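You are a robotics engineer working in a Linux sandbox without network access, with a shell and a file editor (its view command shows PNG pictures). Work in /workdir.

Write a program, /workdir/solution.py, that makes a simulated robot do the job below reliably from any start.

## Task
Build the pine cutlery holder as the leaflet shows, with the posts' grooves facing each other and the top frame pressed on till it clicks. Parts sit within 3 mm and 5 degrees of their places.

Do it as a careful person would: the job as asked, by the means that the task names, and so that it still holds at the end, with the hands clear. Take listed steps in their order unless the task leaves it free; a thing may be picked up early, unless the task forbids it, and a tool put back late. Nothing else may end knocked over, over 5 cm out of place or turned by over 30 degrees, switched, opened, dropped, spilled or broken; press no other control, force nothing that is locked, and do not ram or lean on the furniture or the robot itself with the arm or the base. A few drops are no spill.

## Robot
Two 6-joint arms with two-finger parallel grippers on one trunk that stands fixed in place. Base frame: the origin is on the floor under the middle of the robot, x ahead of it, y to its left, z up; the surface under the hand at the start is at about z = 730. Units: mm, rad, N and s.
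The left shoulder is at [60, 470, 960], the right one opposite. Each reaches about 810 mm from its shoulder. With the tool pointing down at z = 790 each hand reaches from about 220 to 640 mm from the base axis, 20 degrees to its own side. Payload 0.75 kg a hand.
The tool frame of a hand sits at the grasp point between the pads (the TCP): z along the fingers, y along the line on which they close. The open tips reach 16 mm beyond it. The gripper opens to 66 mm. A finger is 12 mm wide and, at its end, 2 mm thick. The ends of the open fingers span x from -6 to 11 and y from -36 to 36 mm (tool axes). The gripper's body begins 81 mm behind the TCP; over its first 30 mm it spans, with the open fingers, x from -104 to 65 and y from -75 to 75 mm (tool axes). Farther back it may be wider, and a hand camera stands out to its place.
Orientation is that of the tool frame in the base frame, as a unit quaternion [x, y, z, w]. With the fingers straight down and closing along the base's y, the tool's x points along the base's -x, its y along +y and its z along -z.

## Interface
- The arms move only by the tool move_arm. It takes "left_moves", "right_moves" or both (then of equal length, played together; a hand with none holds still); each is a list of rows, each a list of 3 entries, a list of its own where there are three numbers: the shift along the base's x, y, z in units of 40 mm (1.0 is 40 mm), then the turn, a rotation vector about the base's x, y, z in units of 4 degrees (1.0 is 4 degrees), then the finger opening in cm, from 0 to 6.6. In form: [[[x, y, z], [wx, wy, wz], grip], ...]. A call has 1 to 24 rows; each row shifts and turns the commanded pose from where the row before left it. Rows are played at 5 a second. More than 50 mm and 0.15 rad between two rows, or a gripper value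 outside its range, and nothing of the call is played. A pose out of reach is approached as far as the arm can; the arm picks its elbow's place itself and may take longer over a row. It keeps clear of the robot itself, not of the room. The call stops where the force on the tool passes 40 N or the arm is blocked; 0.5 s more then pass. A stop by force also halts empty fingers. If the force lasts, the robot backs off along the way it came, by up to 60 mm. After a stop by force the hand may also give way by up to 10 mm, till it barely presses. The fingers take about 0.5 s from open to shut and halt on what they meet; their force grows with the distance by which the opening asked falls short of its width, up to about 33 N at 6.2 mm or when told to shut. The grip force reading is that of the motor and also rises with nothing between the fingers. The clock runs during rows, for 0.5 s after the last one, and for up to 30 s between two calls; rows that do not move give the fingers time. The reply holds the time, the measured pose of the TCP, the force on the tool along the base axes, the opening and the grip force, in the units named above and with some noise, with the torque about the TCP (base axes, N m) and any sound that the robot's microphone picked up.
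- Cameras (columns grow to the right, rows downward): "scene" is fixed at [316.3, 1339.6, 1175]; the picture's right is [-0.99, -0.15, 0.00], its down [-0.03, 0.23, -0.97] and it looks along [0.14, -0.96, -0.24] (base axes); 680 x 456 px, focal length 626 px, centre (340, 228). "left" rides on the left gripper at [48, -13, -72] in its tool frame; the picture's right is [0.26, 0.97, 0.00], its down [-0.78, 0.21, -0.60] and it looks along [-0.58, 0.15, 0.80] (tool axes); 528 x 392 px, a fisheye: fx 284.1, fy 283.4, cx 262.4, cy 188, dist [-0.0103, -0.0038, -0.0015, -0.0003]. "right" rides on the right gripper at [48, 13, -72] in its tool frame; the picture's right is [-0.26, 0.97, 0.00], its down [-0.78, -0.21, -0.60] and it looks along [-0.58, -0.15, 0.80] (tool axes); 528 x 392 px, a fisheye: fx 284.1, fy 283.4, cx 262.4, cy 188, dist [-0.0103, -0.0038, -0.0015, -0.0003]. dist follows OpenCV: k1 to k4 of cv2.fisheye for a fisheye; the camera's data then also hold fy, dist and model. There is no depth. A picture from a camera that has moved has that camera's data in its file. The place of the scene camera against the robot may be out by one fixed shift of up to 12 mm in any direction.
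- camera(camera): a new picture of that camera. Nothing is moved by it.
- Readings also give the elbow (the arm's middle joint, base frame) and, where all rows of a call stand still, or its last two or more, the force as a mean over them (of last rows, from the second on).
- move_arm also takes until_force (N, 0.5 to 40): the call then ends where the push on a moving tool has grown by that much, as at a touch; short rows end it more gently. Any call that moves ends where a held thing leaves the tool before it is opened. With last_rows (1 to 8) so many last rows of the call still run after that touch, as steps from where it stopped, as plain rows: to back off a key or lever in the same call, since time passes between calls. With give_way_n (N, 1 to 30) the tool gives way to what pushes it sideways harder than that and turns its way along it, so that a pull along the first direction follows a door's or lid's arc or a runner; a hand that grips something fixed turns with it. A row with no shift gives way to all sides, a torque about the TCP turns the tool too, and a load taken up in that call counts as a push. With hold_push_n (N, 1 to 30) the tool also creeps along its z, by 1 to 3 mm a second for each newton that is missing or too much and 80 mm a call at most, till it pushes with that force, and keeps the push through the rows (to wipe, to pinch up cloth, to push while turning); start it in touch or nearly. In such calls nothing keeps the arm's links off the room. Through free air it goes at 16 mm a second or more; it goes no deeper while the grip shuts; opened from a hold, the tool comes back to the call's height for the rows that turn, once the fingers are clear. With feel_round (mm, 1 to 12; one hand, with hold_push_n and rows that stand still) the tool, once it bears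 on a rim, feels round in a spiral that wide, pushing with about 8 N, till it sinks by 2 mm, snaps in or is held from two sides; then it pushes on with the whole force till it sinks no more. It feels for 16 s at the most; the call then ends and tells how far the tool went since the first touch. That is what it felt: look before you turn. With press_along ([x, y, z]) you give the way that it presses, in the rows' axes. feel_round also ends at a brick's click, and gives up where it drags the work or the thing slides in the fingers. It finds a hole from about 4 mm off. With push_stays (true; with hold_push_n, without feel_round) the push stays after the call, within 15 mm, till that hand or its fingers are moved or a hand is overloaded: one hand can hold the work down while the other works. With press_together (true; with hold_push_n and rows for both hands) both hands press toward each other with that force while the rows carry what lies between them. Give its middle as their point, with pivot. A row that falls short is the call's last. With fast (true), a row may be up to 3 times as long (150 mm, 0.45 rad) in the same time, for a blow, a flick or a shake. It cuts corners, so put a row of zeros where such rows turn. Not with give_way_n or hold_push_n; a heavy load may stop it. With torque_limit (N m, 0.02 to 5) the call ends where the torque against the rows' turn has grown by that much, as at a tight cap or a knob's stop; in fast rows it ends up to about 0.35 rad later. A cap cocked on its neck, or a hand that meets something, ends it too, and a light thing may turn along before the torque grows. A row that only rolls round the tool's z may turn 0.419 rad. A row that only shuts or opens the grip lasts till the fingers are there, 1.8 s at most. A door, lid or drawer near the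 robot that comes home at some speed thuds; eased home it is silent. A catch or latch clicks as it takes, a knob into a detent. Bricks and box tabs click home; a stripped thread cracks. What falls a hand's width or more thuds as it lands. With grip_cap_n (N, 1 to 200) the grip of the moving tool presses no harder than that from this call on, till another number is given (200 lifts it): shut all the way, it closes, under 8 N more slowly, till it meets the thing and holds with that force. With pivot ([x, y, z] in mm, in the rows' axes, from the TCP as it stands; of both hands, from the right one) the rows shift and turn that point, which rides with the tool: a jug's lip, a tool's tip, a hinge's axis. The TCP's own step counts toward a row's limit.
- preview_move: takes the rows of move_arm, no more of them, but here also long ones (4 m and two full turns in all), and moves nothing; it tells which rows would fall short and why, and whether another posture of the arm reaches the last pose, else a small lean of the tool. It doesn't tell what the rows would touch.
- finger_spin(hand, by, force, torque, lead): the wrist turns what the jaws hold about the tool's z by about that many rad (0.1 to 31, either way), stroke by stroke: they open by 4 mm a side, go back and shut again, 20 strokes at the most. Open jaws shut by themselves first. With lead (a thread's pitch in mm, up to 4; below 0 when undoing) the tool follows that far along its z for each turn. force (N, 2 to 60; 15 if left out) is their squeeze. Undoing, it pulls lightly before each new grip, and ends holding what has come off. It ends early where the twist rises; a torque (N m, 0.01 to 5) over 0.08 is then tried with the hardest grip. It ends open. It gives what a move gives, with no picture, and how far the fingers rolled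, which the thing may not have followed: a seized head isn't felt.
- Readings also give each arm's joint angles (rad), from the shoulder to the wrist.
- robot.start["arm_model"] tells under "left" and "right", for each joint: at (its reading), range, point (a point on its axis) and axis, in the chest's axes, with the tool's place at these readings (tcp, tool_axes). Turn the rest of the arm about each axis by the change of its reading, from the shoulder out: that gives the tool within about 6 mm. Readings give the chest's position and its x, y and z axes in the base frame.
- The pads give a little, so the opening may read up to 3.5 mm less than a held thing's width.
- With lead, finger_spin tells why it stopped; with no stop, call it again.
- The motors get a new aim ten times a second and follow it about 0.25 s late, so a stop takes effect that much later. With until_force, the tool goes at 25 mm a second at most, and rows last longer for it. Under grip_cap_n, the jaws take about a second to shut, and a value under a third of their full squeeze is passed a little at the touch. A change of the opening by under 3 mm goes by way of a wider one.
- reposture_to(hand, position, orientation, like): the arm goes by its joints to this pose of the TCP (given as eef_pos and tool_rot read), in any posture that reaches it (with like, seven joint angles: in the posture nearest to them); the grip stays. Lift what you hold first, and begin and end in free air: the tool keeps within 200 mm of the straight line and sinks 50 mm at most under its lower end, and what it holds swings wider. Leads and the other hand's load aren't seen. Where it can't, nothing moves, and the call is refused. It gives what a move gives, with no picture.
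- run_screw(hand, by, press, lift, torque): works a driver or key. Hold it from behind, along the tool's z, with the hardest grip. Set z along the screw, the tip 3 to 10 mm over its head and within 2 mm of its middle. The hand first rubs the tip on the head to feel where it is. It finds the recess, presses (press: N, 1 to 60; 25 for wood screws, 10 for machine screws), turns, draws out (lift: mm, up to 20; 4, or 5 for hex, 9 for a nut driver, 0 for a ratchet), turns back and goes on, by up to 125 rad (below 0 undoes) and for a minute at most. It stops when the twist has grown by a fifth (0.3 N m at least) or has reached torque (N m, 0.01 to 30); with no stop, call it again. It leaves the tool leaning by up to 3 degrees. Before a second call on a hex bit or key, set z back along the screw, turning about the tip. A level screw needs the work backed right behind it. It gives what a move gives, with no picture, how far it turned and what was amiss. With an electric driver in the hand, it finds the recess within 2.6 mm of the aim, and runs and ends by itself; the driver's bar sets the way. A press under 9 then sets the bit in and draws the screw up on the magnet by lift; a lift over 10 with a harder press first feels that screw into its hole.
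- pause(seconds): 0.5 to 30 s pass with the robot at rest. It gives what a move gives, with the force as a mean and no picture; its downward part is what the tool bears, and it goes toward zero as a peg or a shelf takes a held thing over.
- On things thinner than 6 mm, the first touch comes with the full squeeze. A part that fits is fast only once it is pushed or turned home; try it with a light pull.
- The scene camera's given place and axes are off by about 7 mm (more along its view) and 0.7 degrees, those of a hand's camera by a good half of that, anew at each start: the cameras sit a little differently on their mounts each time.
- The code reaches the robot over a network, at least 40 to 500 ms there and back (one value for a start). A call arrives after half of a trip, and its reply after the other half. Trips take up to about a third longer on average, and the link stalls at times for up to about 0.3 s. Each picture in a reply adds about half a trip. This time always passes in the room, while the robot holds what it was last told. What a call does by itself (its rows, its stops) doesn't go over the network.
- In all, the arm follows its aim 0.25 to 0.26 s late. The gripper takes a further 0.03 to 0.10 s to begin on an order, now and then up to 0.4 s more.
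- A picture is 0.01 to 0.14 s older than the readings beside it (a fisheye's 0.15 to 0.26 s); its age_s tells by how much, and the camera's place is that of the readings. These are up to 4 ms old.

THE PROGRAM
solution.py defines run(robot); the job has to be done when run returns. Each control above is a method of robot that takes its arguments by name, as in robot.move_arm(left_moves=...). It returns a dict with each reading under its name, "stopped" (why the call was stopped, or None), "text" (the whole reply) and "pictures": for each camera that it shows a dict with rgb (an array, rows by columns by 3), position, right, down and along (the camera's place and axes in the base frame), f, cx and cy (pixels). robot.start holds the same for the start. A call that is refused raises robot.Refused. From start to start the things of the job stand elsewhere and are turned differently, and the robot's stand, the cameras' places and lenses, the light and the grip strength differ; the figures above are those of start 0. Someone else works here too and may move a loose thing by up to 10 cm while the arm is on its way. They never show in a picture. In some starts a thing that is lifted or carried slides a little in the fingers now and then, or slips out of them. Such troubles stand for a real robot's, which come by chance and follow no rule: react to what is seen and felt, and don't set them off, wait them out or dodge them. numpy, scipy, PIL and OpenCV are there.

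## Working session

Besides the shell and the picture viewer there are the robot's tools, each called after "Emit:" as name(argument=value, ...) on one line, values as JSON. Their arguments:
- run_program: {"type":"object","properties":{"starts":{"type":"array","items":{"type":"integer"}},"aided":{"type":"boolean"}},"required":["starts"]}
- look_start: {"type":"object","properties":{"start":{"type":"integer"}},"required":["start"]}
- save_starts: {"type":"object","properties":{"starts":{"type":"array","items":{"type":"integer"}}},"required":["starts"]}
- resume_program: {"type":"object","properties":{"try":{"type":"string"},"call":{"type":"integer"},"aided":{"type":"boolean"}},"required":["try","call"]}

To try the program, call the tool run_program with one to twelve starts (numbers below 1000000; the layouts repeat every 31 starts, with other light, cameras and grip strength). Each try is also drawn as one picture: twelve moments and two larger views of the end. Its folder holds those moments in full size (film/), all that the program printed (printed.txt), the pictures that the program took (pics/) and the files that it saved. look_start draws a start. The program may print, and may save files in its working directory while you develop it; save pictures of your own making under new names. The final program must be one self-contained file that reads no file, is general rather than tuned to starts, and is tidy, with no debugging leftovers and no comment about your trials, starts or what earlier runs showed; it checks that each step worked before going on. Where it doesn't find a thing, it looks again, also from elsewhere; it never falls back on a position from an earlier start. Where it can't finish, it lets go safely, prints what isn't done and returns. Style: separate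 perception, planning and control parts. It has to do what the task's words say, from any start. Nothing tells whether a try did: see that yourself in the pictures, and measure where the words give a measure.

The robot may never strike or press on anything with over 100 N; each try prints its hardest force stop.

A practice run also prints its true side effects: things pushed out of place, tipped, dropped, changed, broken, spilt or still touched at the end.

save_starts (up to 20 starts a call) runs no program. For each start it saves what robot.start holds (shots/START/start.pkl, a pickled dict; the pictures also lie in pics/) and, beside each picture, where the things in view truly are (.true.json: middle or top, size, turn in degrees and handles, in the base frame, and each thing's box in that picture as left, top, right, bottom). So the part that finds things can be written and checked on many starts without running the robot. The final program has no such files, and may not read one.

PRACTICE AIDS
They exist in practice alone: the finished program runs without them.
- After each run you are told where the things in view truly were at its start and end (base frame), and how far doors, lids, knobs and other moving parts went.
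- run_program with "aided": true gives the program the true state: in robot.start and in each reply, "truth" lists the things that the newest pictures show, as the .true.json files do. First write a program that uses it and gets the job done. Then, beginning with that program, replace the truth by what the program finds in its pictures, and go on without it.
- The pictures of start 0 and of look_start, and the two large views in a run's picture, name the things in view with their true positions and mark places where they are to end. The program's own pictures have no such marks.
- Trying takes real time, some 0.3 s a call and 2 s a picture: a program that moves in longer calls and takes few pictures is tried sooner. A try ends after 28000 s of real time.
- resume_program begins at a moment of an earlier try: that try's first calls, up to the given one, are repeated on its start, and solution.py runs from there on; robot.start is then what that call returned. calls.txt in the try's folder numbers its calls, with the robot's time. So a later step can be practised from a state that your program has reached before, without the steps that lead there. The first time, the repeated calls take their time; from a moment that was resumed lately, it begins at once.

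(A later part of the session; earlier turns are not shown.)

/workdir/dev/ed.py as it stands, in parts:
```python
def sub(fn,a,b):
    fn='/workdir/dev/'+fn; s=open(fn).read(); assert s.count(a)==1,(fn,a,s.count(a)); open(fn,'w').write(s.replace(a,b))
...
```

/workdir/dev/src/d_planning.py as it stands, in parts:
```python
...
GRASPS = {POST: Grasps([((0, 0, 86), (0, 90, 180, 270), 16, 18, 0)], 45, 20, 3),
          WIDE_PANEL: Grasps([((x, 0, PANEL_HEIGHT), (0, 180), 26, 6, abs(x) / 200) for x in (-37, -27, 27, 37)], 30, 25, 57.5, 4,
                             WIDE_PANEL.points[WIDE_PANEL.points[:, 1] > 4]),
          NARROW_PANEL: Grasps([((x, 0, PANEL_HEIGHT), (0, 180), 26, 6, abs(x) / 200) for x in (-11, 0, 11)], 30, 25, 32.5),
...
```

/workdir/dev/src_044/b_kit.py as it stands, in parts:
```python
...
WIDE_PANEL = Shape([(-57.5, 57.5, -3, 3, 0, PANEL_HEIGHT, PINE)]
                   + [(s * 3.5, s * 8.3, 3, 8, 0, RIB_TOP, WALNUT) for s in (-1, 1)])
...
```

```bash
cd /workdir/dev; python - <<'EOF'
from ed import *
sub(D, '''for x in (-37, -27, 27, 37)], 30, 25, 57.5, 4,
                             WIDE_PANEL.points[WIDE_PANEL.points[:, 1] > 4]),''', '''for x in (-39, -34, -27, 27, 34, 39)],
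                             30, 25, 57.5, 4, WIDE_PANEL.points[WIDE_PANEL.points[:, 1] > 4]),''')
EOF
cd ..; head -5 runs/044_start253/calls.txt | cut -c1-300; cat runs/0{2,3,4}*/detail.txt | grep -o "Setback: .*" | sed 's/[0-9.]* mm/N mm/' | sort | uniq -c | sort -rn; cat dev/src/e_control.py
```

```text
1 1.6 s reposture_to
2 3.5 s reposture_to
3 7.7 s move_arm
4 8.6 s move_arm
5 8.7 s camera
     20 Setback: the left arm's move ended early: out of reach.
     19 Setback: the base is not where it should be.
     15 Setback: the end panel is not where it was.
     15 Setback: no arm can fit the wide panel.
     14 Setback: the wide panel stuck on its way down.
     12 Setback: the divider is not in the fingers as it should be.
     12 Setback: the corner post stuck on its way down.
     11 Setback: the fingers shut to N mm on the wide panel.
     11 Setback: the corner post is not where it was.
     11 Setback: the base was not found.
     10 Setback: the wide panel did not go in.
     10 Setback: the top frame is not where it should be.
     10 Setback: the corner post did not go in.
      9 Setback: the end panel is not in the fingers as it should be.
      8 Setback: the divider stuck on its way down.
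      6 Setback: the divider is not where it was.
      3 Setback: the top frame stuck on its way down.
      3 Setback: the part 2 is not where it should be.
      3 Setback: the base is not where it was.
      1 Setback: the wide panel does not stand right down in its place.
      1 Setback: the wide panel does not stand in its place.
      1 Setback: the wide panel does not go right down.
      1 Setback: the top frame is not where it was.
      1 Setback: the right arm's move ended early: stopped in row 6 (right hand): the held thing left the tool; the commanded pose is now the measured one.
      1 Setback: the right arm's move ended early: stopped in row 3 (right hand): the force on the tool passed its limit at 40 N (the readings are from after the stop); the commanded pose is now the measured one.
      1 Setback: the right arm's move ended early: stopped in row 21 (right hand): the held thing left the tool; the commanded pose is now the measured one.
      1 Setback: the right arm's move ended early: stopped in row 1 (right hand): the held thing left the tool; the commanded pose is now the measured one.
      1 Setback: the right arm's move ended early: out of reach.
      1 Setback: the corner post is not in the fingers as it should be.
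# ======================================================================================
# Control
# ======================================================================================

STIFFNESS = np.array([60, 240, 220, 45, 70, 12]) * 1e3      # N mm for each rad that a joint is pushed aside
FRICTION = np.array([4, 11, 7, 2, 1.5, 3.5]) * 1e-3         # rad by which a joint trails its aim
LEVERS = np.array([500, 500, 400, 280, 280, 230])           # about how many mm the hand moves for each rad
SLACK = 13.0                                                # mm of command that friction swallows between down and up
NO_FORCE = np.zeros(3)


class Trouble(Exception):
    """A step went wrong in a way that may be put right by trying anew."""


def sag(side, joints):
    """How far the arm's weight turns each joint from its aim."""
    tool, axes, _ = arm_chain(side, joints)
    hand = axes @ np.cross(tool[:3, 2], -Z)
    fore, upper = np.sin(joints[1] + joints[2]), np.sin(joints[1] + .197)
    return 1e-3 * np.array([0, 17 * upper + 10 * fore, 8 * fore + 4 * hand[2], 6 * hand[3], 8 * hand[4], 0])


def command_for(side, joints, way=0.0, force=NO_FORCE):
    """The command that holds the soft joints at these readings, as they move that way and the fingertips push."""
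    tool, axes, points = arm_chain(side, joints)
    give = np.cross(axes, carry(tool, 16 * Z) - points) @ force / STIFFNESS
    return tool_at(side, joints + FRICTION * way - sag(side, joints) + give)


def correction(miss, count, guided):
    """How much of a dab's miss (a shift and a turn) to make up for, after so many dabs before it.

    Small misses are partly chance and count less; tilts too small for the arm are left out. Within a
    gate, a large miss is more likely due to a touch than to the arm.
    """
    if guided:
        most = np.array([1.5, 1, 2, DEG, DEG, .5 * DEG])
        miss = np.clip(miss, -most, most)
    gains = np.clip(np.maximum(1 / (1.25 + count), np.abs(miss) / (2.8, 2.8, 4, 2 * DEG, 2 * DEG, 1.5 * DEG)), .4, .9)
    return gains * miss * (np.abs(miss) > (0, 0, 0, .7 * DEG, .7 * DEG, 0))


class Hands:
    """Moves the arms by poses as they truly are, and takes their pictures.

    The robot takes steps of its command and never tells the command itself, so that is kept here and
    set right by where the arms come to rest.
    """

    def __init__(self, robot, scene):
        self.robot, self.scene, self.reply = robot, scene, robot.start
        self.command = {side: command_for(side, scene.joints[side]) for side in SIDES}
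        self.grip, self.white = dict.fromkeys(SIDES, 66.0), dict.fromkeys(SIDES)
        self.clicks = 0

    def call(self, name, **arguments):
        try:
            self.reply = getattr(self.robot, name)(**arguments)
        except self.robot.Refused as refusal:
            raise Trouble(f'{name} was refused ({refusal})') from refusal
        self.scene.joints = {side: read_joints(self.reply, side) for side in SIDES}
        self.clicks += 'snap' in self.reply['text'] or 'click' in self.reply['text']

    def picture(self, side):
        picture = Picture(self.robot.camera(camera=side)['pictures'][side], self.reply, side, self.white[side])
        self.white[side] = picture.white
        self.scene.take_in(picture)
        return picture

    def width(self, side):
        return self.reply[side + '_grip_width']

    def upthrust(self, side):
        return self.reply[side + '_contact_force'][2]

    def readings_for(self, side, tool):
        return joints_for(side, tool) - self.scene.offsets[side]

    # ---- rows

    def rows_to(self, side, target):
        """The rows of move_arm that take the command to a pose, rounded as the robot rounds them."""
        command = self.command[side]
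        shift, spin = target[:3, 3] - command[:3, 3], turn_vector(target[:3, :3] @ command[:3, :3].T)
        count = int(1 + max(np.linalg.norm(shift) / 48, np.linalg.norm(spin) / .145))
        shift, spin = np.round(shift / count, 1), np.round(spin / count, 4)
        self.command[side] = pose(command[:3, 3] + count * shift, turn(count * spin) @ command[:3, :3])
        return [[(shift / 40).tolist(), (spin / (4 * DEG)).tolist(), self.grip[side] / 10]] * count

    def play(self, side, *legs):
        """Plays lists of commands, in as few calls as will not break a list in two."""
        batches = [[]]
        for leg in legs:
            rows = [row for target in leg for row in self.rows_to(side, target)]
            if batches[-1] and len(batches[-1]) + len(rows) > 24:
                batches.append([])
            batches[-1] += rows
        try:
            for rows in [batch[start:start + 24] for batch in batches for start in range(0, len(batch), 24)]:
                self.call('move_arm', **{side + '_moves': rows})
                if self.reply['stopped'] or 'out of reach' in self.reply['text']:
                    raise Trouble(f"the {side} arm's move ended early: {self.reply['stopped'] or 'out of reach'}")
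        except Trouble:
            self.command[side] = tool_at(side, self.scene.joints[side])
            raise

    def set_grip(self, side, opening):
        """Opens or shuts the fingers; once more from where the arm stands if it is too strained for that."""
        self.grip[side] = opening
        try:
            self.play(side, [self.command[side]])
        except Trouble:
            self.play(side, [self.command[side]])

    # ---- moves through the air

    def reposture(self, side, tool):
        """A move by the robot's own planner, after which the command is known for certain."""
        joints = self.readings_for(side, tool)
        command = command_for(side, joints)
        self.call('reposture_to', hand=side, position=command[:3, 3].tolist(), like=np.insert(joints, 2, 0).tolist(),
                  orientation=Rotation.from_matrix(command[:3, :3]).as_quat().tolist())
        self.command[side] = command

    def paced(self, side, tools, speed):
        """Readings along a way through the poses that starts and ends softly, by about so many mm a row."""
        joints = np.array([self.readings_for(side, tool) for tool in tools])
        marks = np.r_[0, np.cumsum(np.abs(np.diff(joints, axis=0) * LEVERS).max(1) + 1e-6)]
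        stations = (1 - np.cos(np.linspace(0, np.pi, int(2.9 + marks[-1] / speed))[1:])) / 2 * marks[-1]
        return np.array([np.interp(stations, marks, column) for column in joints.T]).T

    def follow(self, side, *legs, force=NO_FORCE, learn=.7):
        """Takes the joints along lists of readings, leading each in the way that it has to go."""
        commands, last, way = [], self.scene.joints[side], np.zeros(6)
        for leg in legs:
            commands.append([])
            for joints in leg:
                moving = np.abs(joints - last) * LEVERS > .6
                way, last = np.where(moving, np.sign(joints - last), way), np.where(moving, joints, last)
                commands[-1].append(command_for(side, joints, way, force))
        commands[-1] += 2 * commands[-1][-1:] + [command_for(side, joints, .3 * way, force)]
        self.play(side, *commands)
        missed = learn * np.abs(way) * (self.scene.joints[side] - joints)
        self.command[side] = self.command[side] @ invert(tool_at(side, joints)) @ tool_at(side, joints + missed)

    def glide(self, side, tool, speed=15.0, **options):
        start = self.scene.pose(side)
        self.follow(side, self.paced(side, [blend(start, tool, share) for share in np.linspace(0, 1, 6)], speed), **options)

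    def hang(self, side):
        """How far below the TCP the fingers or what they hold may reach."""
        return max([25.0] + [self.scene.pose(side)[2, 3] - carry(self.scene.pose(body), body.shape.skin)[:, 2].min()
                             for body in self.scene.bodies() if body.parent == side])

    def rise(self, side):
        tool = self.scene.pose(side)
        self.follow(side, self.paced(side, self.way_up(side, tool), 8))

    def way_up(self, side, tool):
        """Poses from this one up to where the hand and its load pass over all that stands on the table."""
        return [lifted(side, tool, height) for height in np.linspace(0, max(0, TRAVEL_Z + self.hang(side) - tool[2, 3]), 6)]

    def travel(self, side, tool):
        up, down = self.way_up(side, self.scene.pose(side)), self.way_up(side, tool)
        legs = [leg for leg in (up, [up[-1], down[-1]], down[::-1]) if leg[0] is up[-1] or leg[0][2, 3] != leg[-1][2, 3]]
        self.follow(side, *[self.paced(side, leg, 28) for leg in legs])

    # ---- moves in touch

    @staticmethod
    def approach(side, target, lift=DAB_LIFT):
        """The commands by which a dab comes to its target from so far above: swinging in, then straight down."""
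        run_up = about_z(bearing(side, target[:3, 3])) @ (-12, -9, 0)
        falls = np.linspace(0, lift, int(1 + lift / 2.1))
        return [pose(target[:3, 3] + (lift - fall) * Z + swing * run_up, about_z(1.2 * DEG * swing) @ target[:3, :3])
                for fall, swing in zip(falls, np.maximum(0, 1 - falls / SLACK) ** 1.5)]

    def dab_command(self, side, tool):
        """The command with which a dab should end at this pose."""
        joints, lead = self.readings_for(side, tool), np.zeros(6)
        for step in np.diff(joints_for(side, np.array(2 * self.approach(side, tool_at(side, joints)))), axis=0):
            lead = np.clip(lead + step, -FRICTION, FRICTION)
        return command_for(side, joints, lead / FRICTION)

    def dab(self, side, tool, lift):
        """Goes up, swings out and in again, and comes slowly down to a pose.

        Friction then acts alike each time, so that the miss of one dab corrects the next.
        """
        way = self.approach(side, self.dab_command(side, tool), lift)
        up = raised(self.command[side], way[0][2, 3] - self.command[side][2, 3])
        self.play(side, [up, up] + way)

    def creep(self, side, tool):
        """Goes on down from a dab, slowly."""
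        start, target = self.command[side], self.dab_command(side, tool)
        shares = np.linspace(0, 1, int(2 + np.linalg.norm(offset(start, target)[:3]) / 1.7))[1:]
        self.play(side, [blend(start, target, share) for share in shares])

    def wiggle(self, side, point):
        """Turns the command to and fro about the plumb line through a point."""
        self.play(side, [pose(point) @ upright(0, 0, 0, angle * DEG) @ pose(-point) @ self.command[side] for angle in (2, 4, 0, -4, -2, 0)])

    def shift_height(self, side, change, speed=4.0, aside=0.0):
        """Moves the command straight up or down, or a little aslant."""
        shares = np.linspace(0, 1, int(2 + abs(change) / speed))[1:]
        self.play(side, [pose(share * (change * Z + aside)) @ self.command[side] for share in shares])
```

```bash
cd /workdir/dev; cat src/c_perception.py
```

```text
# ======================================================================================
# Perception
# ======================================================================================


def read_joints(reply, side):
    return joints_for(side, pose(reply[side + '_eef_pos'], Rotation.from_quat(reply[side + '_tool_rot']).as_matrix()))


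class Picture:
    """One picture of a hand's camera, with the arms' readings at that moment."""

    def __init__(self, data, reply, side, white=None):
        self.side, self.rgb = side, data['rgb']
        self.focal, self.centre = np.array([data['f'], data['fy']]), np.array([data['cx'], data['cy']])
        self.distortion = data['dist']
        self.joints = {s: read_joints(reply, s) for s in SIDES}
        self.opening = {s: reply[s + '_grip_width'] for s in SIDES}
        self.smooth = cv2.GaussianBlur(self.rgb.astype(np.float32), (0, 0), .6)
        self.white = self.table_colour() if white is None else white
        self.open = self.clear = np.ones(self.rgb.shape[:2], bool)
        self.cues = {}

    def chroma(self):
        light = np.log(cv2.GaussianBlur(self.smooth, (0, 0), .8) + 4)
        return np.dstack([light[..., 0] - light[..., 1], light[..., 1] - light[..., 2]])

    def table_colour(self):
        """The chroma of the bright yellowish table top, against which the camera's colour cast is taken out."""
        chroma, green = self.chroma(), self.smooth[..., 1]
        yellowish = chroma[..., 1] > .18
        return np.median(chroma[yellowish & (green >= np.percentile(green[yellowish], 50))], axis=0) \
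            if yellowish.mean() > .05 else None

    def project(self, points):
        """Pixels of points in the camera's frame."""
        off_axis = np.hypot(points[..., 0], points[..., 1]) + 1e-9
        angle = np.arctan2(off_axis, points[..., 2])
        square, k = np.minimum(angle * angle, 2), self.distortion
        radius = angle * (1 + square * (k[0] + square * (k[1] + square * (k[2] + square * k[3]))))
        return points[..., :2] * (radius / off_axis)[..., None] * self.focal + self.centre

    def cells(self, pixels):
        height, width = self.clear.shape
        return np.clip(pixels[..., 1] + .5, 0, height - 1).astype(int), np.clip(pixels[..., 0] + .5, 0, width - 1).astype(int)

    def beside(self, pieces):
        """The pixels that are clear of the picture's rim and of these convex pieces (in the camera's frame)."""
        covered = np.zeros(self.clear.shape, np.uint8)
        for piece in pieces:
            points = between_corners(piece, 7)
            points = points[points[:, 2] > .2 * np.linalg.norm(points, axis=1)]
            if len(points) > 2:
                cv2.fillConvexPoly(covered, cv2.convexHull(self.project(points).round().astype(np.int32)), 1)
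        covered[[0, -1]] = covered[:, [0, -1]] = 1
        rows, columns = np.indices(covered.shape)
        covered[np.hypot(columns - self.centre[0], rows - self.centre[1]) > 290] = 1
        return cv2.dilate(covered, np.ones((7, 7))) == 0

    def cue_maps(self, blur):
        """Per pixel: how strongly and which way an edge runs (2 maps), and how like each material it is (-1 to 1)."""
        if 0 not in self.cues:
            light = np.log(self.smooth + 12)
            gx, gy = cv2.Sobel(light, -1, 1, 0) / 8, cv2.Sobel(light, -1, 0, 1) / 8
            energy = (gx * gx + gy * gy).sum(2) + .035 ** 2
            chroma = self.chroma() - (self.white if self.white is not None else (.07, .32))
            yellow = chroma[..., 1]
            red = chroma[..., 0] - .24 * yellow
            ramp = lambda value, width: np.clip(value / width, -1, 1)
            pine = np.minimum.reduce([ramp(red - .018, .015), ramp(.1 - red, .03), ramp(yellow + .08, .05)])
            grey = np.minimum(ramp(-.05 - red, .025), ramp(-.18 - yellow, .06))
            maps = [(gy * gy - gx * gx).sum(2) / energy, -2 * (gx * gy).sum(2) / energy,
                    pine, ramp(red - .1, .03), grey]
            self.cues[0] = np.dstack(maps).astype(np.float32)
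        if blur not in self.cues:
            self.cues[blur] = cv2.GaussianBlur(self.cues[0] * self.clear[..., None], (0, 0), blur, borderType=cv2.BORDER_CONSTANT)
            self.cues[blur][..., :2] *= np.sqrt(blur)
        return self.cues[blur]

    def likeness(self, marks, frames, blur):
        """How well the picture bears out the marks, for each of the frames that carry them into the camera's."""
        points, directions, spots, materials = marks
        maps, frames = self.cue_maps(blur), frames.astype(np.float32)
        pixels = self.project(carry(frames, points))
        run = self.project(carry(frames, points + directions)) - pixels
        u, v, edge = run[..., 0], run[..., 1], maps[self.cells(pixels)]
        length = np.hypot(u, v) + 1e-6
        along = (edge[..., 0] * (u * u - v * v) + edge[..., 1] * 2 * u * v) / length
        return along.sum(1) / length.sum(1) + .5 * maps[self.cells(self.project(carry(frames, spots))) + (1 + materials,)].mean(1)

    def find_edges(self, points, directions, runs, reach, strong=12):
        """For each run of points (in the camera's frame), how far across it the picture's edge lies.

        Returns each run's first index, its middle, the pixels that it moves across itself for each mm
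        along the camera's axes, the edge's offset in pixels, and how plain that edge is (0 to 1).
        """
        pixels = self.project(points)
        along = self.project(points + .1 * directions) - pixels
        length = np.linalg.norm(along, axis=1)
        along /= length[:, None] + 1e-9
        across = along[:, ::-1] * (-1, 1)
        gains = np.stack([((self.project(points + .05 * axis) - pixels) * across).sum(1) / .05 for axis in np.eye(3)], 1)
        stations = np.arange(-reach - 1.5, reach + 1.6, .5)
        profile = 0
        for shift in (-.7, .7):
            grid = (pixels + shift * along)[:, None] + stations[:, None] * across[:, None]
            profile += cv2.remap(self.smooth, grid.astype(np.float32), None, cv2.INTER_CUBIC, borderMode=cv2.BORDER_REPLICATE) / 2
        first = np.flatnonzero(np.r_[True, np.diff(runs) != 0])
        count = np.diff(np.r_[first, len(runs)])
        mean = lambda values: (np.add.reduceat(values, first).T / count).T
        profile = np.maximum(mean(profile), 1)
        slope = np.linalg.norm(profile[:, 2:] - profile[:, :-2], axis=2)
        stations = stations[2:-2]
        peaks = (slope[:, 1:-1] >= slope[:, 2:]) & (slope[:, 1:-1] > slope[:, :-2])
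        merit = peaks * np.minimum(slope[:, 1:-1], strong) * np.exp(-.5 * (stations / (.6 * reach)) ** 2)
        best, rows = merit.argmax(1), np.arange(len(first))
        before, top, after = (slope[rows, best + k] for k in range(3))
        shifts = stations[best] + .25 * (before - after) / np.minimum(before - 2 * top + after, -1e-6)
        plain = (merit.max(1) > 0) * np.clip((top - 2) / 6, 0, 1) * np.minimum(mean(length) * count * 4, 1)
        return first, mean(points), mean(gains), shifts, plain


class Body:
    """Something with a pose: in the room (no parent), on another body, or on a hand (parent 'left' or 'right').

    A body that is held by its parent stays near a home pose; its play is the covariance about that.
    """

    def __init__(self, name, shape, slot):
        self.name, self.shape, self.slot = name, shape, slice(slot, slot + 6)
        self.parent, self.local, self.known = None, np.eye(4), False
        self.home = self.play = None

    def root(self):
        return self.parent.root() if isinstance(self.parent, Body) else self


def spread(shift, height, tilt, yaw):
    """Standard deviations of a pose in its own frame, from mm and degrees."""
    return np.array([shift, shift, height, tilt * DEG, tilt * DEG, yaw * DEG])


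SLIP = np.array([.1, .02, .14, .07 * DEG, .2 * DEG, .04 * DEG])     # how a part moves between the pads, in their frame
SLIDING = np.array([1, 0, 1, 0, 1, 0])                              # which of those motions last; the pads undo the others


class Scene:
    """Where everything is, kept by a Kalman filter that is fed with the edges in the hands' pictures.

    Besides the bodies' poses it keeps what the arms' readings miss: an offset for each joint, which
    drifts as the arm moves, and the way each camera sits on its hand.
    """

    def __init__(self, joints):
        self.joints, self.joints_seen = dict(joints), dict(joints)
        self.offsets = {side: np.zeros(6) for side in SIDES}
        self.offset_slot = {side: slice(6 * k, 6 * k + 6) for k, side in enumerate(SIDES)}
        self.covariance = np.diag(np.tile([.01, .012, .015, .04, .04, .05], 2) ** 2)
        self.nodes, self.random = [], np.random.default_rng(0)
        self.cameras = {side: self.add(side + ' camera', None) for side in SIDES}
        for side, camera in self.cameras.items():
            self.put(camera, side, camera_mount(side), spread(3, 4.5, .35, .45))

    # ---- bookkeeping

    def add(self, name, shape):
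        self.nodes.append(Body(name, shape, len(self.covariance)))
        self.covariance = np.pad(self.covariance, (0, 6))
        self.loosen(self.nodes[-1], np.ones(6))
        return self.nodes[-1]

    def put(self, body, parent, local, deviations, tied=False):
        body.parent, body.local, body.known = parent, local, True
        body.home, body.play = (local, np.diag(np.square(deviations))) if tied else (None, None)
        self.covariance[body.slot] = self.covariance[:, body.slot] = 0
        self.loosen(body, deviations)

    def loosen(self, body, deviations):
        self.covariance[body.slot, body.slot] += np.diag(np.square(deviations) + 1e-10)

    def grip(self, body, side, grasp):
        """Takes a body to be in a hand by about this grasp, centred and squared by the pads."""
        self.put(body, side, self.slid(invert(grasp), invert(self.pose(side)) @ self.pose(body)), np.zeros(6), tied=True)
        body.play = self.slip(body, (.5, .3, .5, .3 * DEG, .8 * DEG, .3 * DEG))
        self.covariance[body.slot, body.slot] += body.play

    @staticmethod
    def slid(local, towards):
        """A held body's pose after sliding between the pads as near as it can to another."""
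        return PADS @ nudge(offset(PADS, towards @ invert(local) @ PADS) * SLIDING) @ invert(PADS) @ local

    @staticmethod
    def slip(body, deviations):
        """The covariance of a held body's pose for deviations in the pads' frame."""
        motion = twists_of(invert(body.local) @ PADS) * deviations
        return motion @ motion.T

    def let_move(self, body, amount):
        """Allows for a body having slid between the pads; or on the table, with the readings being farther off too."""
        if body.parent in SIDES:
            self.covariance[body.slot, body.slot] += self.slip(body, np.minimum(amount, (99, 10, 99, 10, 99, 10)) * SLIP)
        else:
            self.loosen(body, amount * spread(.3, 0, 0, .22))

    def let_swing(self, body, pivot, angle):
        """Allows for a body having turned on the table about a point of its own."""
        motion = twists_of(pose(pivot))[:, 5] * angle
        self.covariance[body.slot, body.slot] += np.outer(motion, motion)

    def rattle(self, share=.25):
        """Forgets a share of what is known of held bodies' poses beyond that they are near their homes."""
        kept = np.sqrt(1 - share)
        for body in [body for body in self.nodes if body.home is not None]:
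            body.local = blend(body.home, body.local, kept)
            self.covariance[body.slot] *= kept
            self.covariance[:, body.slot] *= kept
            self.covariance[body.slot, body.slot] += share * body.play

    def let_drift(self, side, amount):
        """Allows for an arm's offsets having changed as on a way of so many rad."""
        slot = self.offset_slot[side]
        self.covariance[slot, slot] += np.diag(np.square([.001, .002, .002, .003, .003, .003]) * amount)

    def forget(self, body):
        body.known = False

    def bodies(self):
        return [body for body in self.nodes if body.shape and body.known and body.root().known]

    def family(self, head):
        return [body for body in self.bodies() if body is head or body.parent is head]

    def save(self):
        return dict(self.offsets), [(node.parent, node.local, node.known) for node in self.nodes], self.covariance.copy()

    def restore(self, saved, step=None):
        """Goes back to saved poses, or to those moved by a step of the filter's state."""
        step = np.zeros(len(self.covariance)) if step is None else step
        self.offsets = {side: saved[0][side] + step[self.offset_slot[side]] for side in SIDES}
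        for node, (parent, local, known) in zip(self.nodes, saved[1]):
            node.parent, node.local, node.known = parent, local @ nudge(step[node.slot]), known
        self.covariance = saved[2].copy()

    def pose(self, node, joints=None):
        """The true pose of a body or of a hand's tool."""
        if node is None:
            return np.eye(4)
        if node in SIDES:
            return tool_at(node, (joints or self.joints)[node] + self.offsets[node])
        return self.pose(node.parent, joints) @ node.local

    def twists(self, node, joints):
        """How each entry of the filter's state moves a body or a tool."""
        if isinstance(node, Body):
            result = self.twists(node.parent, joints)
            result[:, node.slot] = twists_of(self.pose(node, joints))
            return result
        result = np.zeros((6, len(self.covariance)))
        if node:
            _, axes, points = arm_chain(node, joints[node] + self.offsets[node])
            result[:, self.offset_slot[node]] = np.c_[np.cross(points, axes), axes].T
        return result

    def sighting(self, picture, body):
        """A body's pose in a picture's camera frame, and how the filter's state moves it there."""
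        camera = self.cameras[picture.side]
        to_camera = invert(self.pose(camera, picture.joints))
        motion = twists_of(to_camera) @ (self.twists(body, picture.joints) - self.twists(camera, picture.joints))
        return to_camera @ self.pose(body, picture.joints), motion

    # ---- what a picture should show

    def take_in(self, picture):
        """Allows for what may have changed since the last picture, and masks the grippers."""
        self.rattle()
        for side in SIDES:
            self.let_drift(side, np.linalg.norm(picture.joints[side] - self.joints_seen[side]) + .02)
        self.joints_seen = dict(picture.joints)
        self.mask(picture)

    def mask(self, picture):
        """Marks which pixels are clear of the other hand (open), and of the camera's own fingers too (clear)."""
        side, other = picture.side, OTHER[picture.side]
        to_camera = invert(self.pose(self.cameras[side], picture.joints))
        own, others = ([carry(to_camera @ self.pose(hand, picture.joints), piece) for piece in pieces] for hand, pieces in (
< truncated lines 286-337 >
...rt(middle)) @ self.sighting(picture, bodies[0])[1]
        doubt = motion @ covariance @ motion.T + 1e-10 * np.eye(6)
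        mean, scatter = np.zeros(6), 2 * doubt
        for attempt in range(14):
            trials = self.random.multivariate_normal(mean, scatter, 500 if attempt < 3 else 200, method='cholesky')
            frames = middle @ nudge(trials) @ invert(middle)
            wander = np.linalg.norm(picture.project(carry(frames[:40], marks[0][:40])).std(0), axis=1).mean()
            if wander < (2.0 if attempt == 0 else .8):
                break
            merit = picture.likeness(marks, frames, 6 if wander > 12 else 3 if wander > 4 else 1.5)
            merit -= .004 * (trials @ np.linalg.inv(doubt) * trials).sum(1)
            best = trials[np.argsort(-merit)[:25]]
            mean, scatter = best.mean(0), .8 * np.cov(best.T) + .2 * scatter
        if attempt == 0:
            return step, covariance
        gain = covariance @ motion.T @ np.linalg.inv(doubt)
        return step + gain @ mean, covariance - .98 * gain @ doubt @ gain.T

    def edge_rows(self, picture, body, index, reach):
        """The filter's measurements for some of a body's edge points: Jacobian, offsets, plainness, precision."""
        shape = body.shape
        frame, motion = self.sighting(picture, body)
        first, middles, gains, offsets, plain = picture.find_edges(
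            carry(frame, shape.points[index]), shape.directions[index] @ frame[:3, :3].T, shape.run[index], reach)
        lines = shape.line[index][first]
        variance = (.2 ** 2 + .1 ** 2 * (gains ** 2).sum(1)) * (1 + .4 * np.bincount(lines)[lines])
        return np.c_[gains, np.cross(middles, gains)] @ motion, offsets, plain, 1 / variance

    def finger_rows(self, picture, reach):
        """The same for the edges of the camera's own open fingers, which tell how it sits on the hand."""
        points, directions, _ = finger_outline(picture.opening[picture.side])
        camera = self.cameras[picture.side]
        frame = invert(camera.local)
        _, middles, gains, offsets, plain = picture.find_edges(
            carry(frame, points), directions @ frame[:3, :3].T, np.arange(len(points)) // 2, reach, strong=60)
        jacobian = np.zeros((len(offsets), len(self.covariance)))
        jacobian[:, camera.slot] = -np.c_[gains, np.cross(middles, gains)]
        return jacobian, offsets, plain, np.full(len(offsets), 1 / .7 ** 2)

    def settle(self, measure, reaches, step=None):
        """The filter's update, repeated with a shrinking reach while the model closes in on the edges."""
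        saved, prior = self.save(), np.linalg.inv(self.covariance)
        step = np.zeros(len(prior)) if step is None else step
        for reach in reaches:
            self.restore(saved, step)
            rows = measure(reach)
            if not rows:
                return
            jacobian, offsets, plain, precision = (np.concatenate(column) for column in zip(*rows))
            wanted = offsets + jacobian @ step
            for width in (.6, .35, .25, .25):
                weights = plain * precision / (1 + ((wanted - jacobian @ step) / (width * reach + .2)) ** 2) ** 2
                information = prior + jacobian.T @ (jacobian * weights[:, None])
                step = np.linalg.solve(information, jacobian.T @ (weights * wanted))
        self.restore(saved, step)
        covariance = np.linalg.inv(information)
        self.covariance = (covariance + covariance.T) / 2

    def fit(self, picture, bodies):
        """Brings the estimate in line with what the picture shows of these bodies."""
        saved, step, covariance = self.save(), np.zeros(len(self.covariance)), self.covariance
        for root in sorted({body.root() for body in bodies}, key=lambda root: (np.trace(covariance[root.slot, root.slot]), root.name)):
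            step, covariance = self.rough_step(picture, [body for body in bodies if body.root() is root], step, covariance)
            self.restore(saved, step)
        shown = {body: self.in_sight(picture, body, body.shape.points) for body in bodies}
        self.restore(saved)
        self.settle(lambda reach: [self.edge_rows(picture, body, index, reach) for body, index in shown.items() if len(index) > 3],
                    (5, 3, 2, 2), step)

    def fit_mount(self, picture):
        """Finds how the camera sits on its hand from the dark fingers' outline. Tells whether that was plain to see."""
        saved, camera = self.save(), self.cameras[picture.side]
        points, directions, inside = finger_outline(picture.opening[picture.side])
        outward = np.cross(directions, points - camera.local[:3, 3])
        outward *= (np.sign((outward * (points - inside)).sum(1)) / np.linalg.norm(outward, axis=1))[:, None]
        shifts = np.array(list(itertools.product(np.arange(-18, 18.1, 1.5), repeat=3)))
        light = cv2.GaussianBlur(np.log(picture.smooth.mean(2) + 12), (0, 0), 1.5)
        beyond, within = (light[picture.cells(picture.project(carry(invert(camera.local), points + s * outward) - shifts[:, None]))]
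                          for s in (1.2, -1.2))
        step = np.zeros(len(self.covariance))
        step[camera.slot][:3] = shifts[np.clip(beyond - within, -.3, .3).mean(1).argmax()]
        self.settle(lambda reach: [self.finger_rows(picture, reach)], (7, 5, 3, 2), step)
        _, offsets, plain, _ = self.finger_rows(picture, 3)
        found = ((np.abs(offsets) < 1.5) & (plain > .1)).mean() > .7
        if not found:
            self.restore(saved)
        self.mask(picture)
        return found

    def support(self, picture, body):
        """How many runs of the body's edges are in sight, the share of their length that is found, and of its colour."""
        shape, frame = body.shape, self.sighting(picture, body)[0]
        edges, spots = self.in_sight(picture, body, shape.points), self.in_sight(picture, body, shape.spots)
        cells = picture.cells(picture.project(carry(frame, shape.spots[spots])))
        tint = (picture.cue_maps(0)[cells + (1 + shape.spot_materials[spots],)] > 0).sum() / max(len(spots), 1)
        if len(edges) <= 3:
            return 0, 0.0, tint
        _, offsets, plain, _ = self.edge_rows(picture, body, edges, 2)
        ends = [picture.project(carry(frame, shape.points[edges] + k * shape.directions[edges])) for k in (0, 1)]
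        lengths = np.bincount(np.unique(shape.run[edges], return_inverse=True)[1], np.linalg.norm(ends[1] - ends[0], axis=1))
        return len(offsets), np.average(np.clip((1.3 - np.abs(offsets)) / .8, 0, 1) * (plain > .1), weights=np.minimum(lengths, 20)), tint

    def merit(self, picture, bodies):
        """The share of the bodies' edges in sight that the picture shows, less if the colours disagree."""
        runs, edges, tint = np.array([self.support(picture, body) for body in bodies]).T
        return (runs @ edges - np.maximum(0, .5 * runs.sum() - runs @ tint)) / max(runs.sum(), 16)

    def shows(self, picture, body):
        """Whether the picture bears out the body; None if too little of it should be in sight."""
        runs, edges, tint = self.support(picture, body)
        return None if runs < 12 else bool(edges > .45 and edges + min(tint, .7) > 1.05)

    def track(self, picture, head, amounts, focus=None, origin=None):
        """Fits a thing and what stands on it, allowing it to have moved by ever greater amounts till it fits well.

        Last of all it starts again from the origin, if one is given. The focus counts as much as all else.
        Tells whether the picture bears the thing out, and changes nothing if not; None if little is in sight.
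        """
        before, family, outcomes = self.save(), self.family(head), []
        runs = self.runs_in_sight(picture, family)
        judged = [family] + ([[focus]] if focus and self.runs_in_sight(picture, [focus]) >= 16 else [])
        tries = [(head.local, amount) for amount in amounts] + [(origin, amounts[-1])] * (origin is not None)
        for start, amount in tries if runs >= 16 else tries[:1]:
            self.restore(before)
            head.local = start
            self.let_move(head, amount)
            if head.parent is None and outcomes:
                self.let_drift(picture.side, (amount / 4) ** 2)
            self.fit(picture, family)
            merit = np.mean([self.merit(picture, bodies) for bodies in judged])
            handicap = (.03 + 1 / max(runs, 1)) * len(outcomes) + .05 * bool(outcomes and head.parent in SIDES)
            outcomes.append((merit - handicap, merit, amount, self.save()))
            if merit > (.7 if head.parent is None or len(outcomes) > 1 else .9):
                break
        _, merit, amount, outcome = max(outcomes, key=lambda outcome: outcome[0])
        if runs >= 16 and merit < .39:
            self.restore(before)
            return False
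        self.restore(outcome)
        if head.parent in SIDES and amount >= 4:
            head.home = self.slid(head.home, head.local)
        return True if runs >= 16 else None

    def candidates(self, picture, body, centre, radius, yaws, count=4):
        """The likeliest upright poses of a body, with what stands on it, within a square about a centre."""
        self.put(body, None, pose(), np.ones(6))
        marks = self.marks(picture, self.family(body), pose(), 120, only_in_sight=False)
        grid, to_camera = body.shape.size / 11, invert(self.pose(self.cameras[picture.side], picture.joints))
        steps = np.arange(-radius, radius + 1, grid)
        frames = np.array([[upright(0, 0, centre[2], yaw)] for yaw in yaws]).repeat(len(steps) ** 2, axis=1)
        frames[..., :2, 3] = np.array(list(itertools.product(steps, steps))) + centre[:2]
        merits = np.concatenate([picture.likeness(marks, to_camera @ batch, round(grid / 3)) for batch in frames])
        frames, best = np.concatenate(frames), []
        for _ in range(count):
            best.append(frames[merits.argmax()])
            alike = np.abs(frames[:, :2, 0] @ best[-1][:2, 0]) > np.cos(25 * DEG)
            merits[alike & (np.linalg.norm(frames[:, :2, 3] - best[-1][:2, 3], axis=1) < 3 * grid)] = -np.inf
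        return best

    def locate(self, picture, body, centre, radius, yaws):
        """Searches for a body that stands about level near the centre. Tells whether the picture bears it out."""
        saved, outcomes = self.save(), []
        tilt = 2.5 if body.shape is FRAME else .1
        for candidate in self.candidates(picture, body, centre, radius, yaws):
            self.restore(saved)
            self.put(body, None, candidate, spread(body.shape.size / 18, .2 + tilt, tilt, 5))
            self.fit(picture, self.family(body))
            runs, edges, tint = np.array([self.support(picture, member) for member in self.family(body)]).T
            merit = runs @ (edges + tint) / max(runs.sum(), 70)
            if merit > 1.3:
                outcomes.append((merit + self.support(picture, body)[1], self.save()))
        self.restore(max(outcomes, key=lambda outcome: outcome[0], default=(0, saved))[1])
        return bool(outcomes)


PLAY = {POST: spread(.5, .3, .3, 1.5), WIDE_PANEL: spread(.6, .3, .3, .4), NARROW_PANEL: spread(.6, .3, .3, .6), FRAME: spread(1, 2, 1, .6)}
LEAN = 1.3 * DEG


class Kit:
    """The kit's things in a scene, and which places are filled so far."""

    def __init__(self, scene):
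        self.scene, self.filled, self.slots = scene, {}, {}
        self.base, self.frame = scene.add('base', BASE), scene.add('top frame', FRAME)
        self.boards = [scene.add('post board', POST_BOARD), scene.add('panel board', PANEL_BOARD)]
        self.parts, self.racks = [self.frame], {}
        for board, rack in zip(self.boards, (POST_RACK, PANEL_RACK)):
            for shape, x, y, yaw in rack:
                self.parts.append(scene.add(f'part {len(self.parts)}', shape))
                self.racks[self.parts[-1]] = board, upright(x, y, BOARD_THICKNESS, yaw)
                self.shelve(self.parts[-1])

    def shelve(self, part):
        """Takes a part to stand in its rack; the frame to lie below where it was last."""
        if part is self.frame:
            last = self.scene.pose(part)
            self.scene.put(part, None, upright(*last[:2, 3], TABLE_Z + BOARD_THICKNESS, yaw_of(last)), spread(3, 2, 2.5, 2))
        else:
            self.scene.put(part, *self.racks[part], spread(.7, .2, .4, .7), tied=True)

    def origin(self, part):
        """The board that a spare part is on, and its pose there."""
        board = self.boards[1]
        return self.racks.get(part) or (board, invert(self.scene.pose(board)) @ self.scene.pose(part))

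    def spare(self, shape):
        return [part for part in self.parts if part.shape is shape and part.known and part not in self.filled.values()]

    def steps_left(self):
        steps = [[place for place in step if place not in self.filled] for step in LEAFLET]
        return [step for step in steps if step]

    def settle(self, place, slot, part, miss=np.zeros(6)):
        """Takes a part to be in its slot, anywhere within the play of its fit, or off it by up to a miss."""
        self.filled[place], self.slots[part] = part, slot
        self.scene.put(part, self.base, slot @ nudge(miss / 2), PLAY[part.shape] + np.abs(miss) / 2, tied=True)

    def let_lean(self, place, slot):
        """Allows for the posts at a panel's ends leaning along it: they give way to the lightest touch."""
        edges = carry(raised(slot, 20), place.mates)
        for part in self.filled.values():
            if part.shape is POST and POST.distance(carry(invert(self.slots[part]), edges)).min() < 4:
                axis = np.r_[0, 0, 0, self.slots[part][:3, :3].T @ slot[:3, 1]]
                part.play = np.maximum(part.play, np.diag(np.square(LEAN * axis)))

    def unsettle(self, part):
        self.filled = {place: other for place, other in self.filled.items() if other is not part}

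    def seat(self, holder, place, slot):
        """The slot in the room, shifted and turned to suit the parts that hold it as they really stand.

        A panel is not shifted along itself, for what stands at its ends may have been pushed there by it.
        """
        neighbours = [(self.scene.pose(part), self.slots[part], part.shape) for part in self.filled.values()]
        base = self.scene.pose(holder)
        if place.shape is POST or holder is not self.base:
            return base @ slot
        mouths, moved = carry(raised(slot, place.mouth - 1), place.mates), []
        for mouth in mouths:
            real, ideal, _ = min(neighbours, key=lambda other: other[2].distance(carry(invert(other[1]), mouth[None]))[0])
            moved.append(carry(invert(base @ slot) @ real @ invert(ideal), mouth)[:2] @ (1, 1j))
        moved = np.array(moved)
        yaw = np.angle(moved @ (place.mates[:, :2] @ (1, -1j)))
        return base @ slot @ upright(moved.mean().real * (place.shape is FRAME), moved.mean().imag, 0, yaw)
```

```bash
cd /workdir; grep -l "left the tool" runs/*/detail.txt runs/*/printed.txt; for f in $(grep -l "left the tool" runs/*/detail.txt); do echo $f; grep -B5 -A4 "left the tool" $f | cut -c1-220; done
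```

```text
runs/024_start127/detail.txt
runs/024_start134/detail.txt
runs/031_start188/detail.txt
runs/011_start12/printed.txt
runs/024_start127/detail.txt
[436 t714] == top frame right top frame lean 0 at [ 0.  2. 23.] slot [0. 0.] cost 0.0
[439 t722] look pick ov14 top frame:139/0.84/0.89
[441 t725] look pick ov14 top frame:123/0.72/0.79
[442 t727] shut 10.7 33.1
[444 t729] look pick ov14 top frame:105/0.73/0.90
[445 t729]    ! stopped in row 6 (right hand): the held thing left the tool; the commanded pose is now the measured one ['stopped in row 6 (right hand): the held thing left the tool; the commanded pose is now the measure
[445 t732] Setback: the right arm's move ended early: stopped in row 6 (right hand): the held thing left the tool; the commanded pose is now the measured one.
[450 t743] locate post board True 404.69 306.11 729.64 -0.01 0.00 -86.35 post board:86/0.98/0.99
[453 t751] locate panel board False
[455 t756] locate panel board False
[457 t761] locate panel board False
runs/024_start134/detail.txt
[433 t985] locate post board True 308.06 151.83 729.32 0.02 -0.10 -92.23 post board:77/0.44/0.84
[437 t996] locate panel board False
[439 t1000] locate panel board False
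[442 t1008] locate panel board True 310.66 -335.08 730.06 0.05 0.02 -89.73 panel board:66/0.39/0.58
[444 t1013] locate top frame True 416.58 -405.70 742.74 0.30 1.56 -16.18 top frame:122/0.57/0.83
[445 t1013]    ! stopped in row 21 (right hand): the held thing left the tool; the commanded pose is now the measured one ['heard: thud, thud', 'stopped in row 21 (right hand): the held thing left the tool; the commanded
[445 t1019] Setback: the right arm's move ended early: stopped in row 21 (right hand): the held thing left the tool; the commanded pose is now the measured one.
[450 t1032] locate post board False
[453 t1036] locate post board True 307.63 151.44 729.27 0.01 -0.09 -92.30 post board:77/0.40/0.83
[457 t1048] locate panel board True 309.28 -335.23 730.12 0.04 0.05 -90.04 panel board:68/0.41/0.87
[459 t1051] locate top frame True 416.14 -406.48 742.14 0.97 0.71 -16.54 top frame:131/0.95/0.68
runs/031_start188/detail.txt
[387 t636] == top frame right top frame lean 0 at [-0. -2. 23.] slot [0. 0.] cost 0.0 tip [0. 0. 0.]
[390 t644] look pick ov13 True top frame:175/0.73/0.86 top frame:175/0.73/0.86 t0
[392 t647] look pick ov13 True top frame:152/0.70/0.85 top frame:152/0.70/0.85 t0
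[393 t649] shut 13.0 21.2
[395 t651] look pick held 1.58 -0.19 -0.23 -0.03 0.08 -0.12 top frame:142/0.61/0.87 t4,t12,t35,t35
[397 t653]    ! stopped in row 1 (right hand): the held thing left the tool; the commanded pose is now the measured one ['stopped in row 1 (right hand): the held thing left the tool; the commanded pose is now the measure
[397 t654] Setback: the right arm's move ended early: stopped in row 1 (right hand): the held thing left the tool; the commanded pose is now the measured one.
[402 t665] locate post board True 395.73 202.03 730.11 -0.01 -0.01 -89.22 post board:87/0.98/1.00
[406 t674] locate panel board True 404.70 -344.06 729.86 -0.01 -0.01 -90.29 panel board:85/1.00/0.98
[409 t679] locate top frame True 440.40 -493.22 737.41 4.79 -2.36 66.36 top frame:231/0.84/0.90
[412 t686] locate base True 344.56 -16.57 729.85 0.15 -0.02 -6.71 base:64/0.98/0.85
```

```bash
cd /workdir; cat dev/hooks.py | head -150; cat dev/hook.py | head -20; cat dev/build.py
```

```text
# dev instrumentation: logging, overlays, checkpoints
import os, traceback
_print=print
def print(*a,**k):
    if 'file' not in k and a and isinstance(a[0],str) and not a[0].startswith('['):
        log(*a); Dev.line+=f' <{Dev.robot.n}:{a[0].replace("Setback: ","").replace("The holder is built, and its top frame has clicked on.","OK").replace("the ","")}>'; return
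    _print(*a,**k)
def extra(o): return [l[:150] for l in o['text'].split('\n') if l.strip() and not l.startswith(('left_','right_','time','chest','left joints','right joints')) and 'stops so far' not in l]
class Dev: idx=[]; amounts=[]; dz=''; line=''; ims=[]; sheets=0; robot=None; job=None; quiet=open('detail.txt','w')
def log(*a): print(f"[{Dev.robot.n} t{Dev.job.hands.reply['time']:.0f}]",*a,file=Dev.quiet,flush=True)
def say(*a): log(*a); print(f"[{Dev.robot.n} t{Dev.job.hands.reply['time']:.0f}]",*a)
def f6(v): return ' '.join(f'{x:.2f}' for x in np.r_[v[:3],v[3:]/DEG])
def flush_ims(force=False):
    if len(Dev.ims)>=12 or (force and Dev.ims): sheet(Dev.ims,4,f'ov{Dev.sheets:02d}.jpg'); Dev.sheets+=1; Dev.ims=[]
def hook(cls,name,after=None,before=None):
    f=getattr(cls,name)
    def g(self,*a,**k):
        if before: before(self,*a,**k)
        r=f(self,*a,**k)
        if after: after(self,r,*a,**k)
        return r
    setattr(cls,name,g)
def sup(S,p,b): r,e,t=S.support(p,b); return f'{b.name}:{r}/{e:.2f}/{t:.2f}'
def shoot(j,text):
    Dev.ims.append(draw(j.scene,Dev.pic,1,text=f'{Dev.robot.n} {text}')); Dev.idx.append(Dev.robot.n); flush_ims()
hook(Hands,'picture',lambda h,r,side:setattr(Dev,'pic',r))
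hook(Scene,'let_move',lambda S,r,b,a:Dev.amounts.append(f'{b.name[0]}{a:.0f}'))
def took(): a=','.join(Dev.amounts); Dev.amounts=[]; return a
def a_inspect(j,r,side,body):
    who=sys._getframe(2).f_code.co_name.replace('is_home','release'); shoot(j,who); log('look',who,f'ov{Dev.sheets}',r,sup(j.scene,Dev.pic,body),sup(j.scene,Dev.pic,body.root()),took(),*([f'pitch {offset(j.kit.slots[body],body.local)[4]/DEG:.1f} proud {offset(j.kit.slots[body],body.local)[2]:.1f}'] if who=='release' and body.parent is j.kit.base else []))
hook(Job,'inspect',a_inspect)
def hook_always(cls,name,after,before=None):
    f=getattr(cls,name)
    def g(self,*a,**k):
        if before: before(self,*a,**k)
        try: return f(self,*a,**k)
        finally: after(self,*a,**k)
    setattr(cls,name,g)
def a_hold(j,t,picture=None):
    if picture is None: shoot(j,'hold'); log('look pick held',f6(offset(PADS,t.part.local@t.grasp@PADS)),sup(j.scene,Dev.pic,t.part),took())
hook_always(Job,'check_hold',a_hold)
def a_locate(S,r,p,body,*a,**k):
    log('locate',body.name,r,*([f6(offset(pose(),S.pose(body))),sup(S,p,body)] if r else [])); shoot(Dev.job,f'locate {body.name} {r}')
hook(Scene,'locate',a_locate)
def a_watch(j,t,*a,**k):
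    o=j.hands.reply; r=Dev.pic; shoot(j,'watch')
    log(' ',sys._getframe(2).f_code.co_name,Dev.dz,f'h {j.height(t):.1f}','seen',f6(j.miss(t)),'| read',Dev.read,'| held',f6(offset(pose(8*Z),t.part.local@t.grasp@pose(8*Z))),'| F',np.round(o[t.side+'_contact_force']),f'{j.scene.merit(r,[t.part]):.2f} {j.scene.merit(r,j.scene.family(j.kit.base)):.2f}',took())
hook_always(Job,'watch',a_watch,lambda j,t,*a,**k:setattr(Dev,'read',' '.join(f'{x:.1f}' for x in j.miss(t)[:3])))
fb=lambda b:f'({b[0,3]:.0f},{b[1,3]:.0f},{yaw_of(b)/DEG:.0f})'
def b_push(j,push,side,tools): checkpoint(j); b=j.kit.base.local; Dev.line+=f' P{side[0]}{lean_of(tools[0])}'; log('== push',side,lean_of(tools[0]),'at',push.point[:2],fb(b),'->',fb(b@push.motion[-1]))
hook(Job,'push_base',None,b_push)
def b_slide(j,t,way): b_fit(j,t); Dev.line+=f' [S{t.side[0]}{lean_of(t.grasp)}{t.place.name[0]}]'; log('== slide',fb(way[0]),'->',fb(way[-1]))
hook(Job,'slide_base',lambda j,r,t,way:log('slid to',fb(j.kit.base.local),'final',f6(offset(t.slot,t.part.local))),b_slide)
def b_fit(j,t): checkpoint(j); Dev.t=t; Dev.dz=''; Dev.dabs=Dev.tries=0; log('==',t.place.name,t.side,t.part.name,'lean',lean_of(t.grasp),'at',t.grasp[:3,3].round(),'slot',t.slot[:2,3],f'cost {t.cost:.1f}',f'tip {offset(t.grasp,t.pickup)[3:]/DEG}'); Dev.line+=' T'*(not np.allclose(t.grasp,t.pickup))
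def a_fit(j,r,t): Dev.line+='' if abs(h:=Dev.pitch)<6 else f' ~{h:.0f}'; Dev.line+=f' {t.place.name[0]}{t.side[0]}{lean_of(t.grasp)}:{Dev.dabs}'+(f'b{Dev.tries}' if Dev.tries else ''); log('fitted',t.place.name,'dabs',Dev.dabs,'blocked',Dev.tries,'final',f6(offset(t.slot,t.part.local)),sup(j.scene,Dev.pic,t.part))
hook(Job,'fit_part',a_fit,b_fit)
hook(Job,'is_home',lambda j,r,t:setattr(Dev,'line',Dev.line+('' if r else f' proud{j.miss(t)[2]:.0f}')))
hook(Job,'let_go',None,lambda j,t:setattr(Dev,'pitch',offset(PADS,t.part.local@t.grasp@PADS)[4]/DEG))
hook(Hands,'wiggle',lambda *a:(setattr(Dev,'dz','wiggle'),setattr(Dev,'line',Dev.line+' W')))
hook(Hands,'dab',lambda *a:(setattr(Dev,'dabs',Dev.dabs+1),setattr(Dev,'dz',''),log('  dab',f6(Dev.job.miss(Dev.t)))))
hook(Aim,'blocked_at',lambda *a:(setattr(Dev,'tries',Dev.tries+1),log('   blocked',a[2].height,'mates',carry(nudge(a[4]),a[0].place.mates)[:,2].round(1),'-> aim',a[0].point*(1,1,1/DEG))))
hook(Hands,'creep',lambda *a:setattr(Dev,'dz',''))
hook(Hands,'shift_height',lambda h,r,side,c,*a,**k:setattr(Dev,'dz',f'dz {c:.1f}'))
hook(Hands,'set_grip',lambda h,r,side,o: o==0 and log('shut',h.width(side),h.reply[side+'_grasp_force']))
PLACES=sum(LEAFLET,[])
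def checkpoint(j):
    if j.held: return
    S=j.scene; nm=lambda p:p.name if isinstance(p,Body) else p
    pickle.dump(dict(nodes=[(nm(n.parent),n.local,n.known) for n in S.nodes],S={k:v for k,v in vars(S).items() if k in('joints','joints_seen','offsets','covariance')},
        H={k:v for k,v in vars(j.hands).items() if k not in('robot','scene','reply')},filled={PLACES.index(p):b.name for p,b in j.kit.filled.items()},
        P={k:v for k,v in vars(j.planner).items() if k not in('kit','scene','failures')},J={k:v for k,v in vars(j).items() if k not in('scene','hands','kit','planner','held','inside','doing')},time=j.hands.reply['time'],n=Dev.robot.n),open(f'cp{Dev.robot.n}.pkl','wb'))
def load_checkpoint(j,fn):
    d=pickle.load(open(fn,'rb')); S=j.scene; B={n.name:n for n in S.nodes}
    for n,(p,l,k) in zip(S.nodes,d['nodes']): n.parent,n.local,n.known=B.get(p,p),l,k
    vars(S).update(d['S']); vars(j.hands).update(d['H']); vars(j).update(d['J']); j.kit.filled={PLACES[i]:B[n] for i,n in d['filled'].items()}
    for b in j.kit.racks:
        if b.parent in j.kit.boards: j.kit.shelve(b)
    for p,b in j.kit.filled.items(): j.kit.settle(p,min(p.slots,key=lambda own:np.abs(own-b.local)[:3,:3].sum()),b)
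    j.planner=Planner(j.kit); vars(j.planner).update(d['P']); return d
class Spy2(Spy):
    def __getattr__(self,name):
        f=getattr(self.r,name)
        def g(**a):
            o=f(**a); self.n+=1; self.log.append((name,a,{k:v for k,v in o.items() if k!='pictures'}))
            if name!='camera' and (extra(o) or o['stopped']): log('   !',o['stopped'] or '',extra(o)); Dev.line+=' !'+';'.join(e.replace('heard: ','')[:50] for e in extra(o))
            return o
        return g
def run(robot):
    Dev.robot=robot=Spy2(robot); robot.log=[]; Dev.job=j=Job(robot); t=time.time()
    try:
        if robot.start['time']>1:
            d=load_checkpoint(j,open('/workdir/dev/resume.txt').read().strip()); robot.n=d['n']; say('resumed',d['time'])
            for nm in('recover',): setattr(j,nm,lambda nm=nm:delattr(j,nm))
        globals().get('experiment',Job.build)(j)
    except Exception: say(traceback.format_exc()[-900:])
    finally: flush_ims(True); robot.dump(); pickle.dump(Dev.idx,open('ovidx.pkl','wb')); say(Dev.line,f'| cpu {time.process_time():.0f}s')
exec(open('/workdir/dev/tools.py').read())
exec(open('/workdir/dev/hooks.py').read())
import sys,glob
def source(extra=()):
    return ''.join(open(f).read() for f in sorted(glob.glob('/workdir/dev/src/*.py'))+list(extra))
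if __name__=='__main__':
    open('/workdir/solution.py','w').write(source(sys.argv[1:]).rstrip()+'\n')
```

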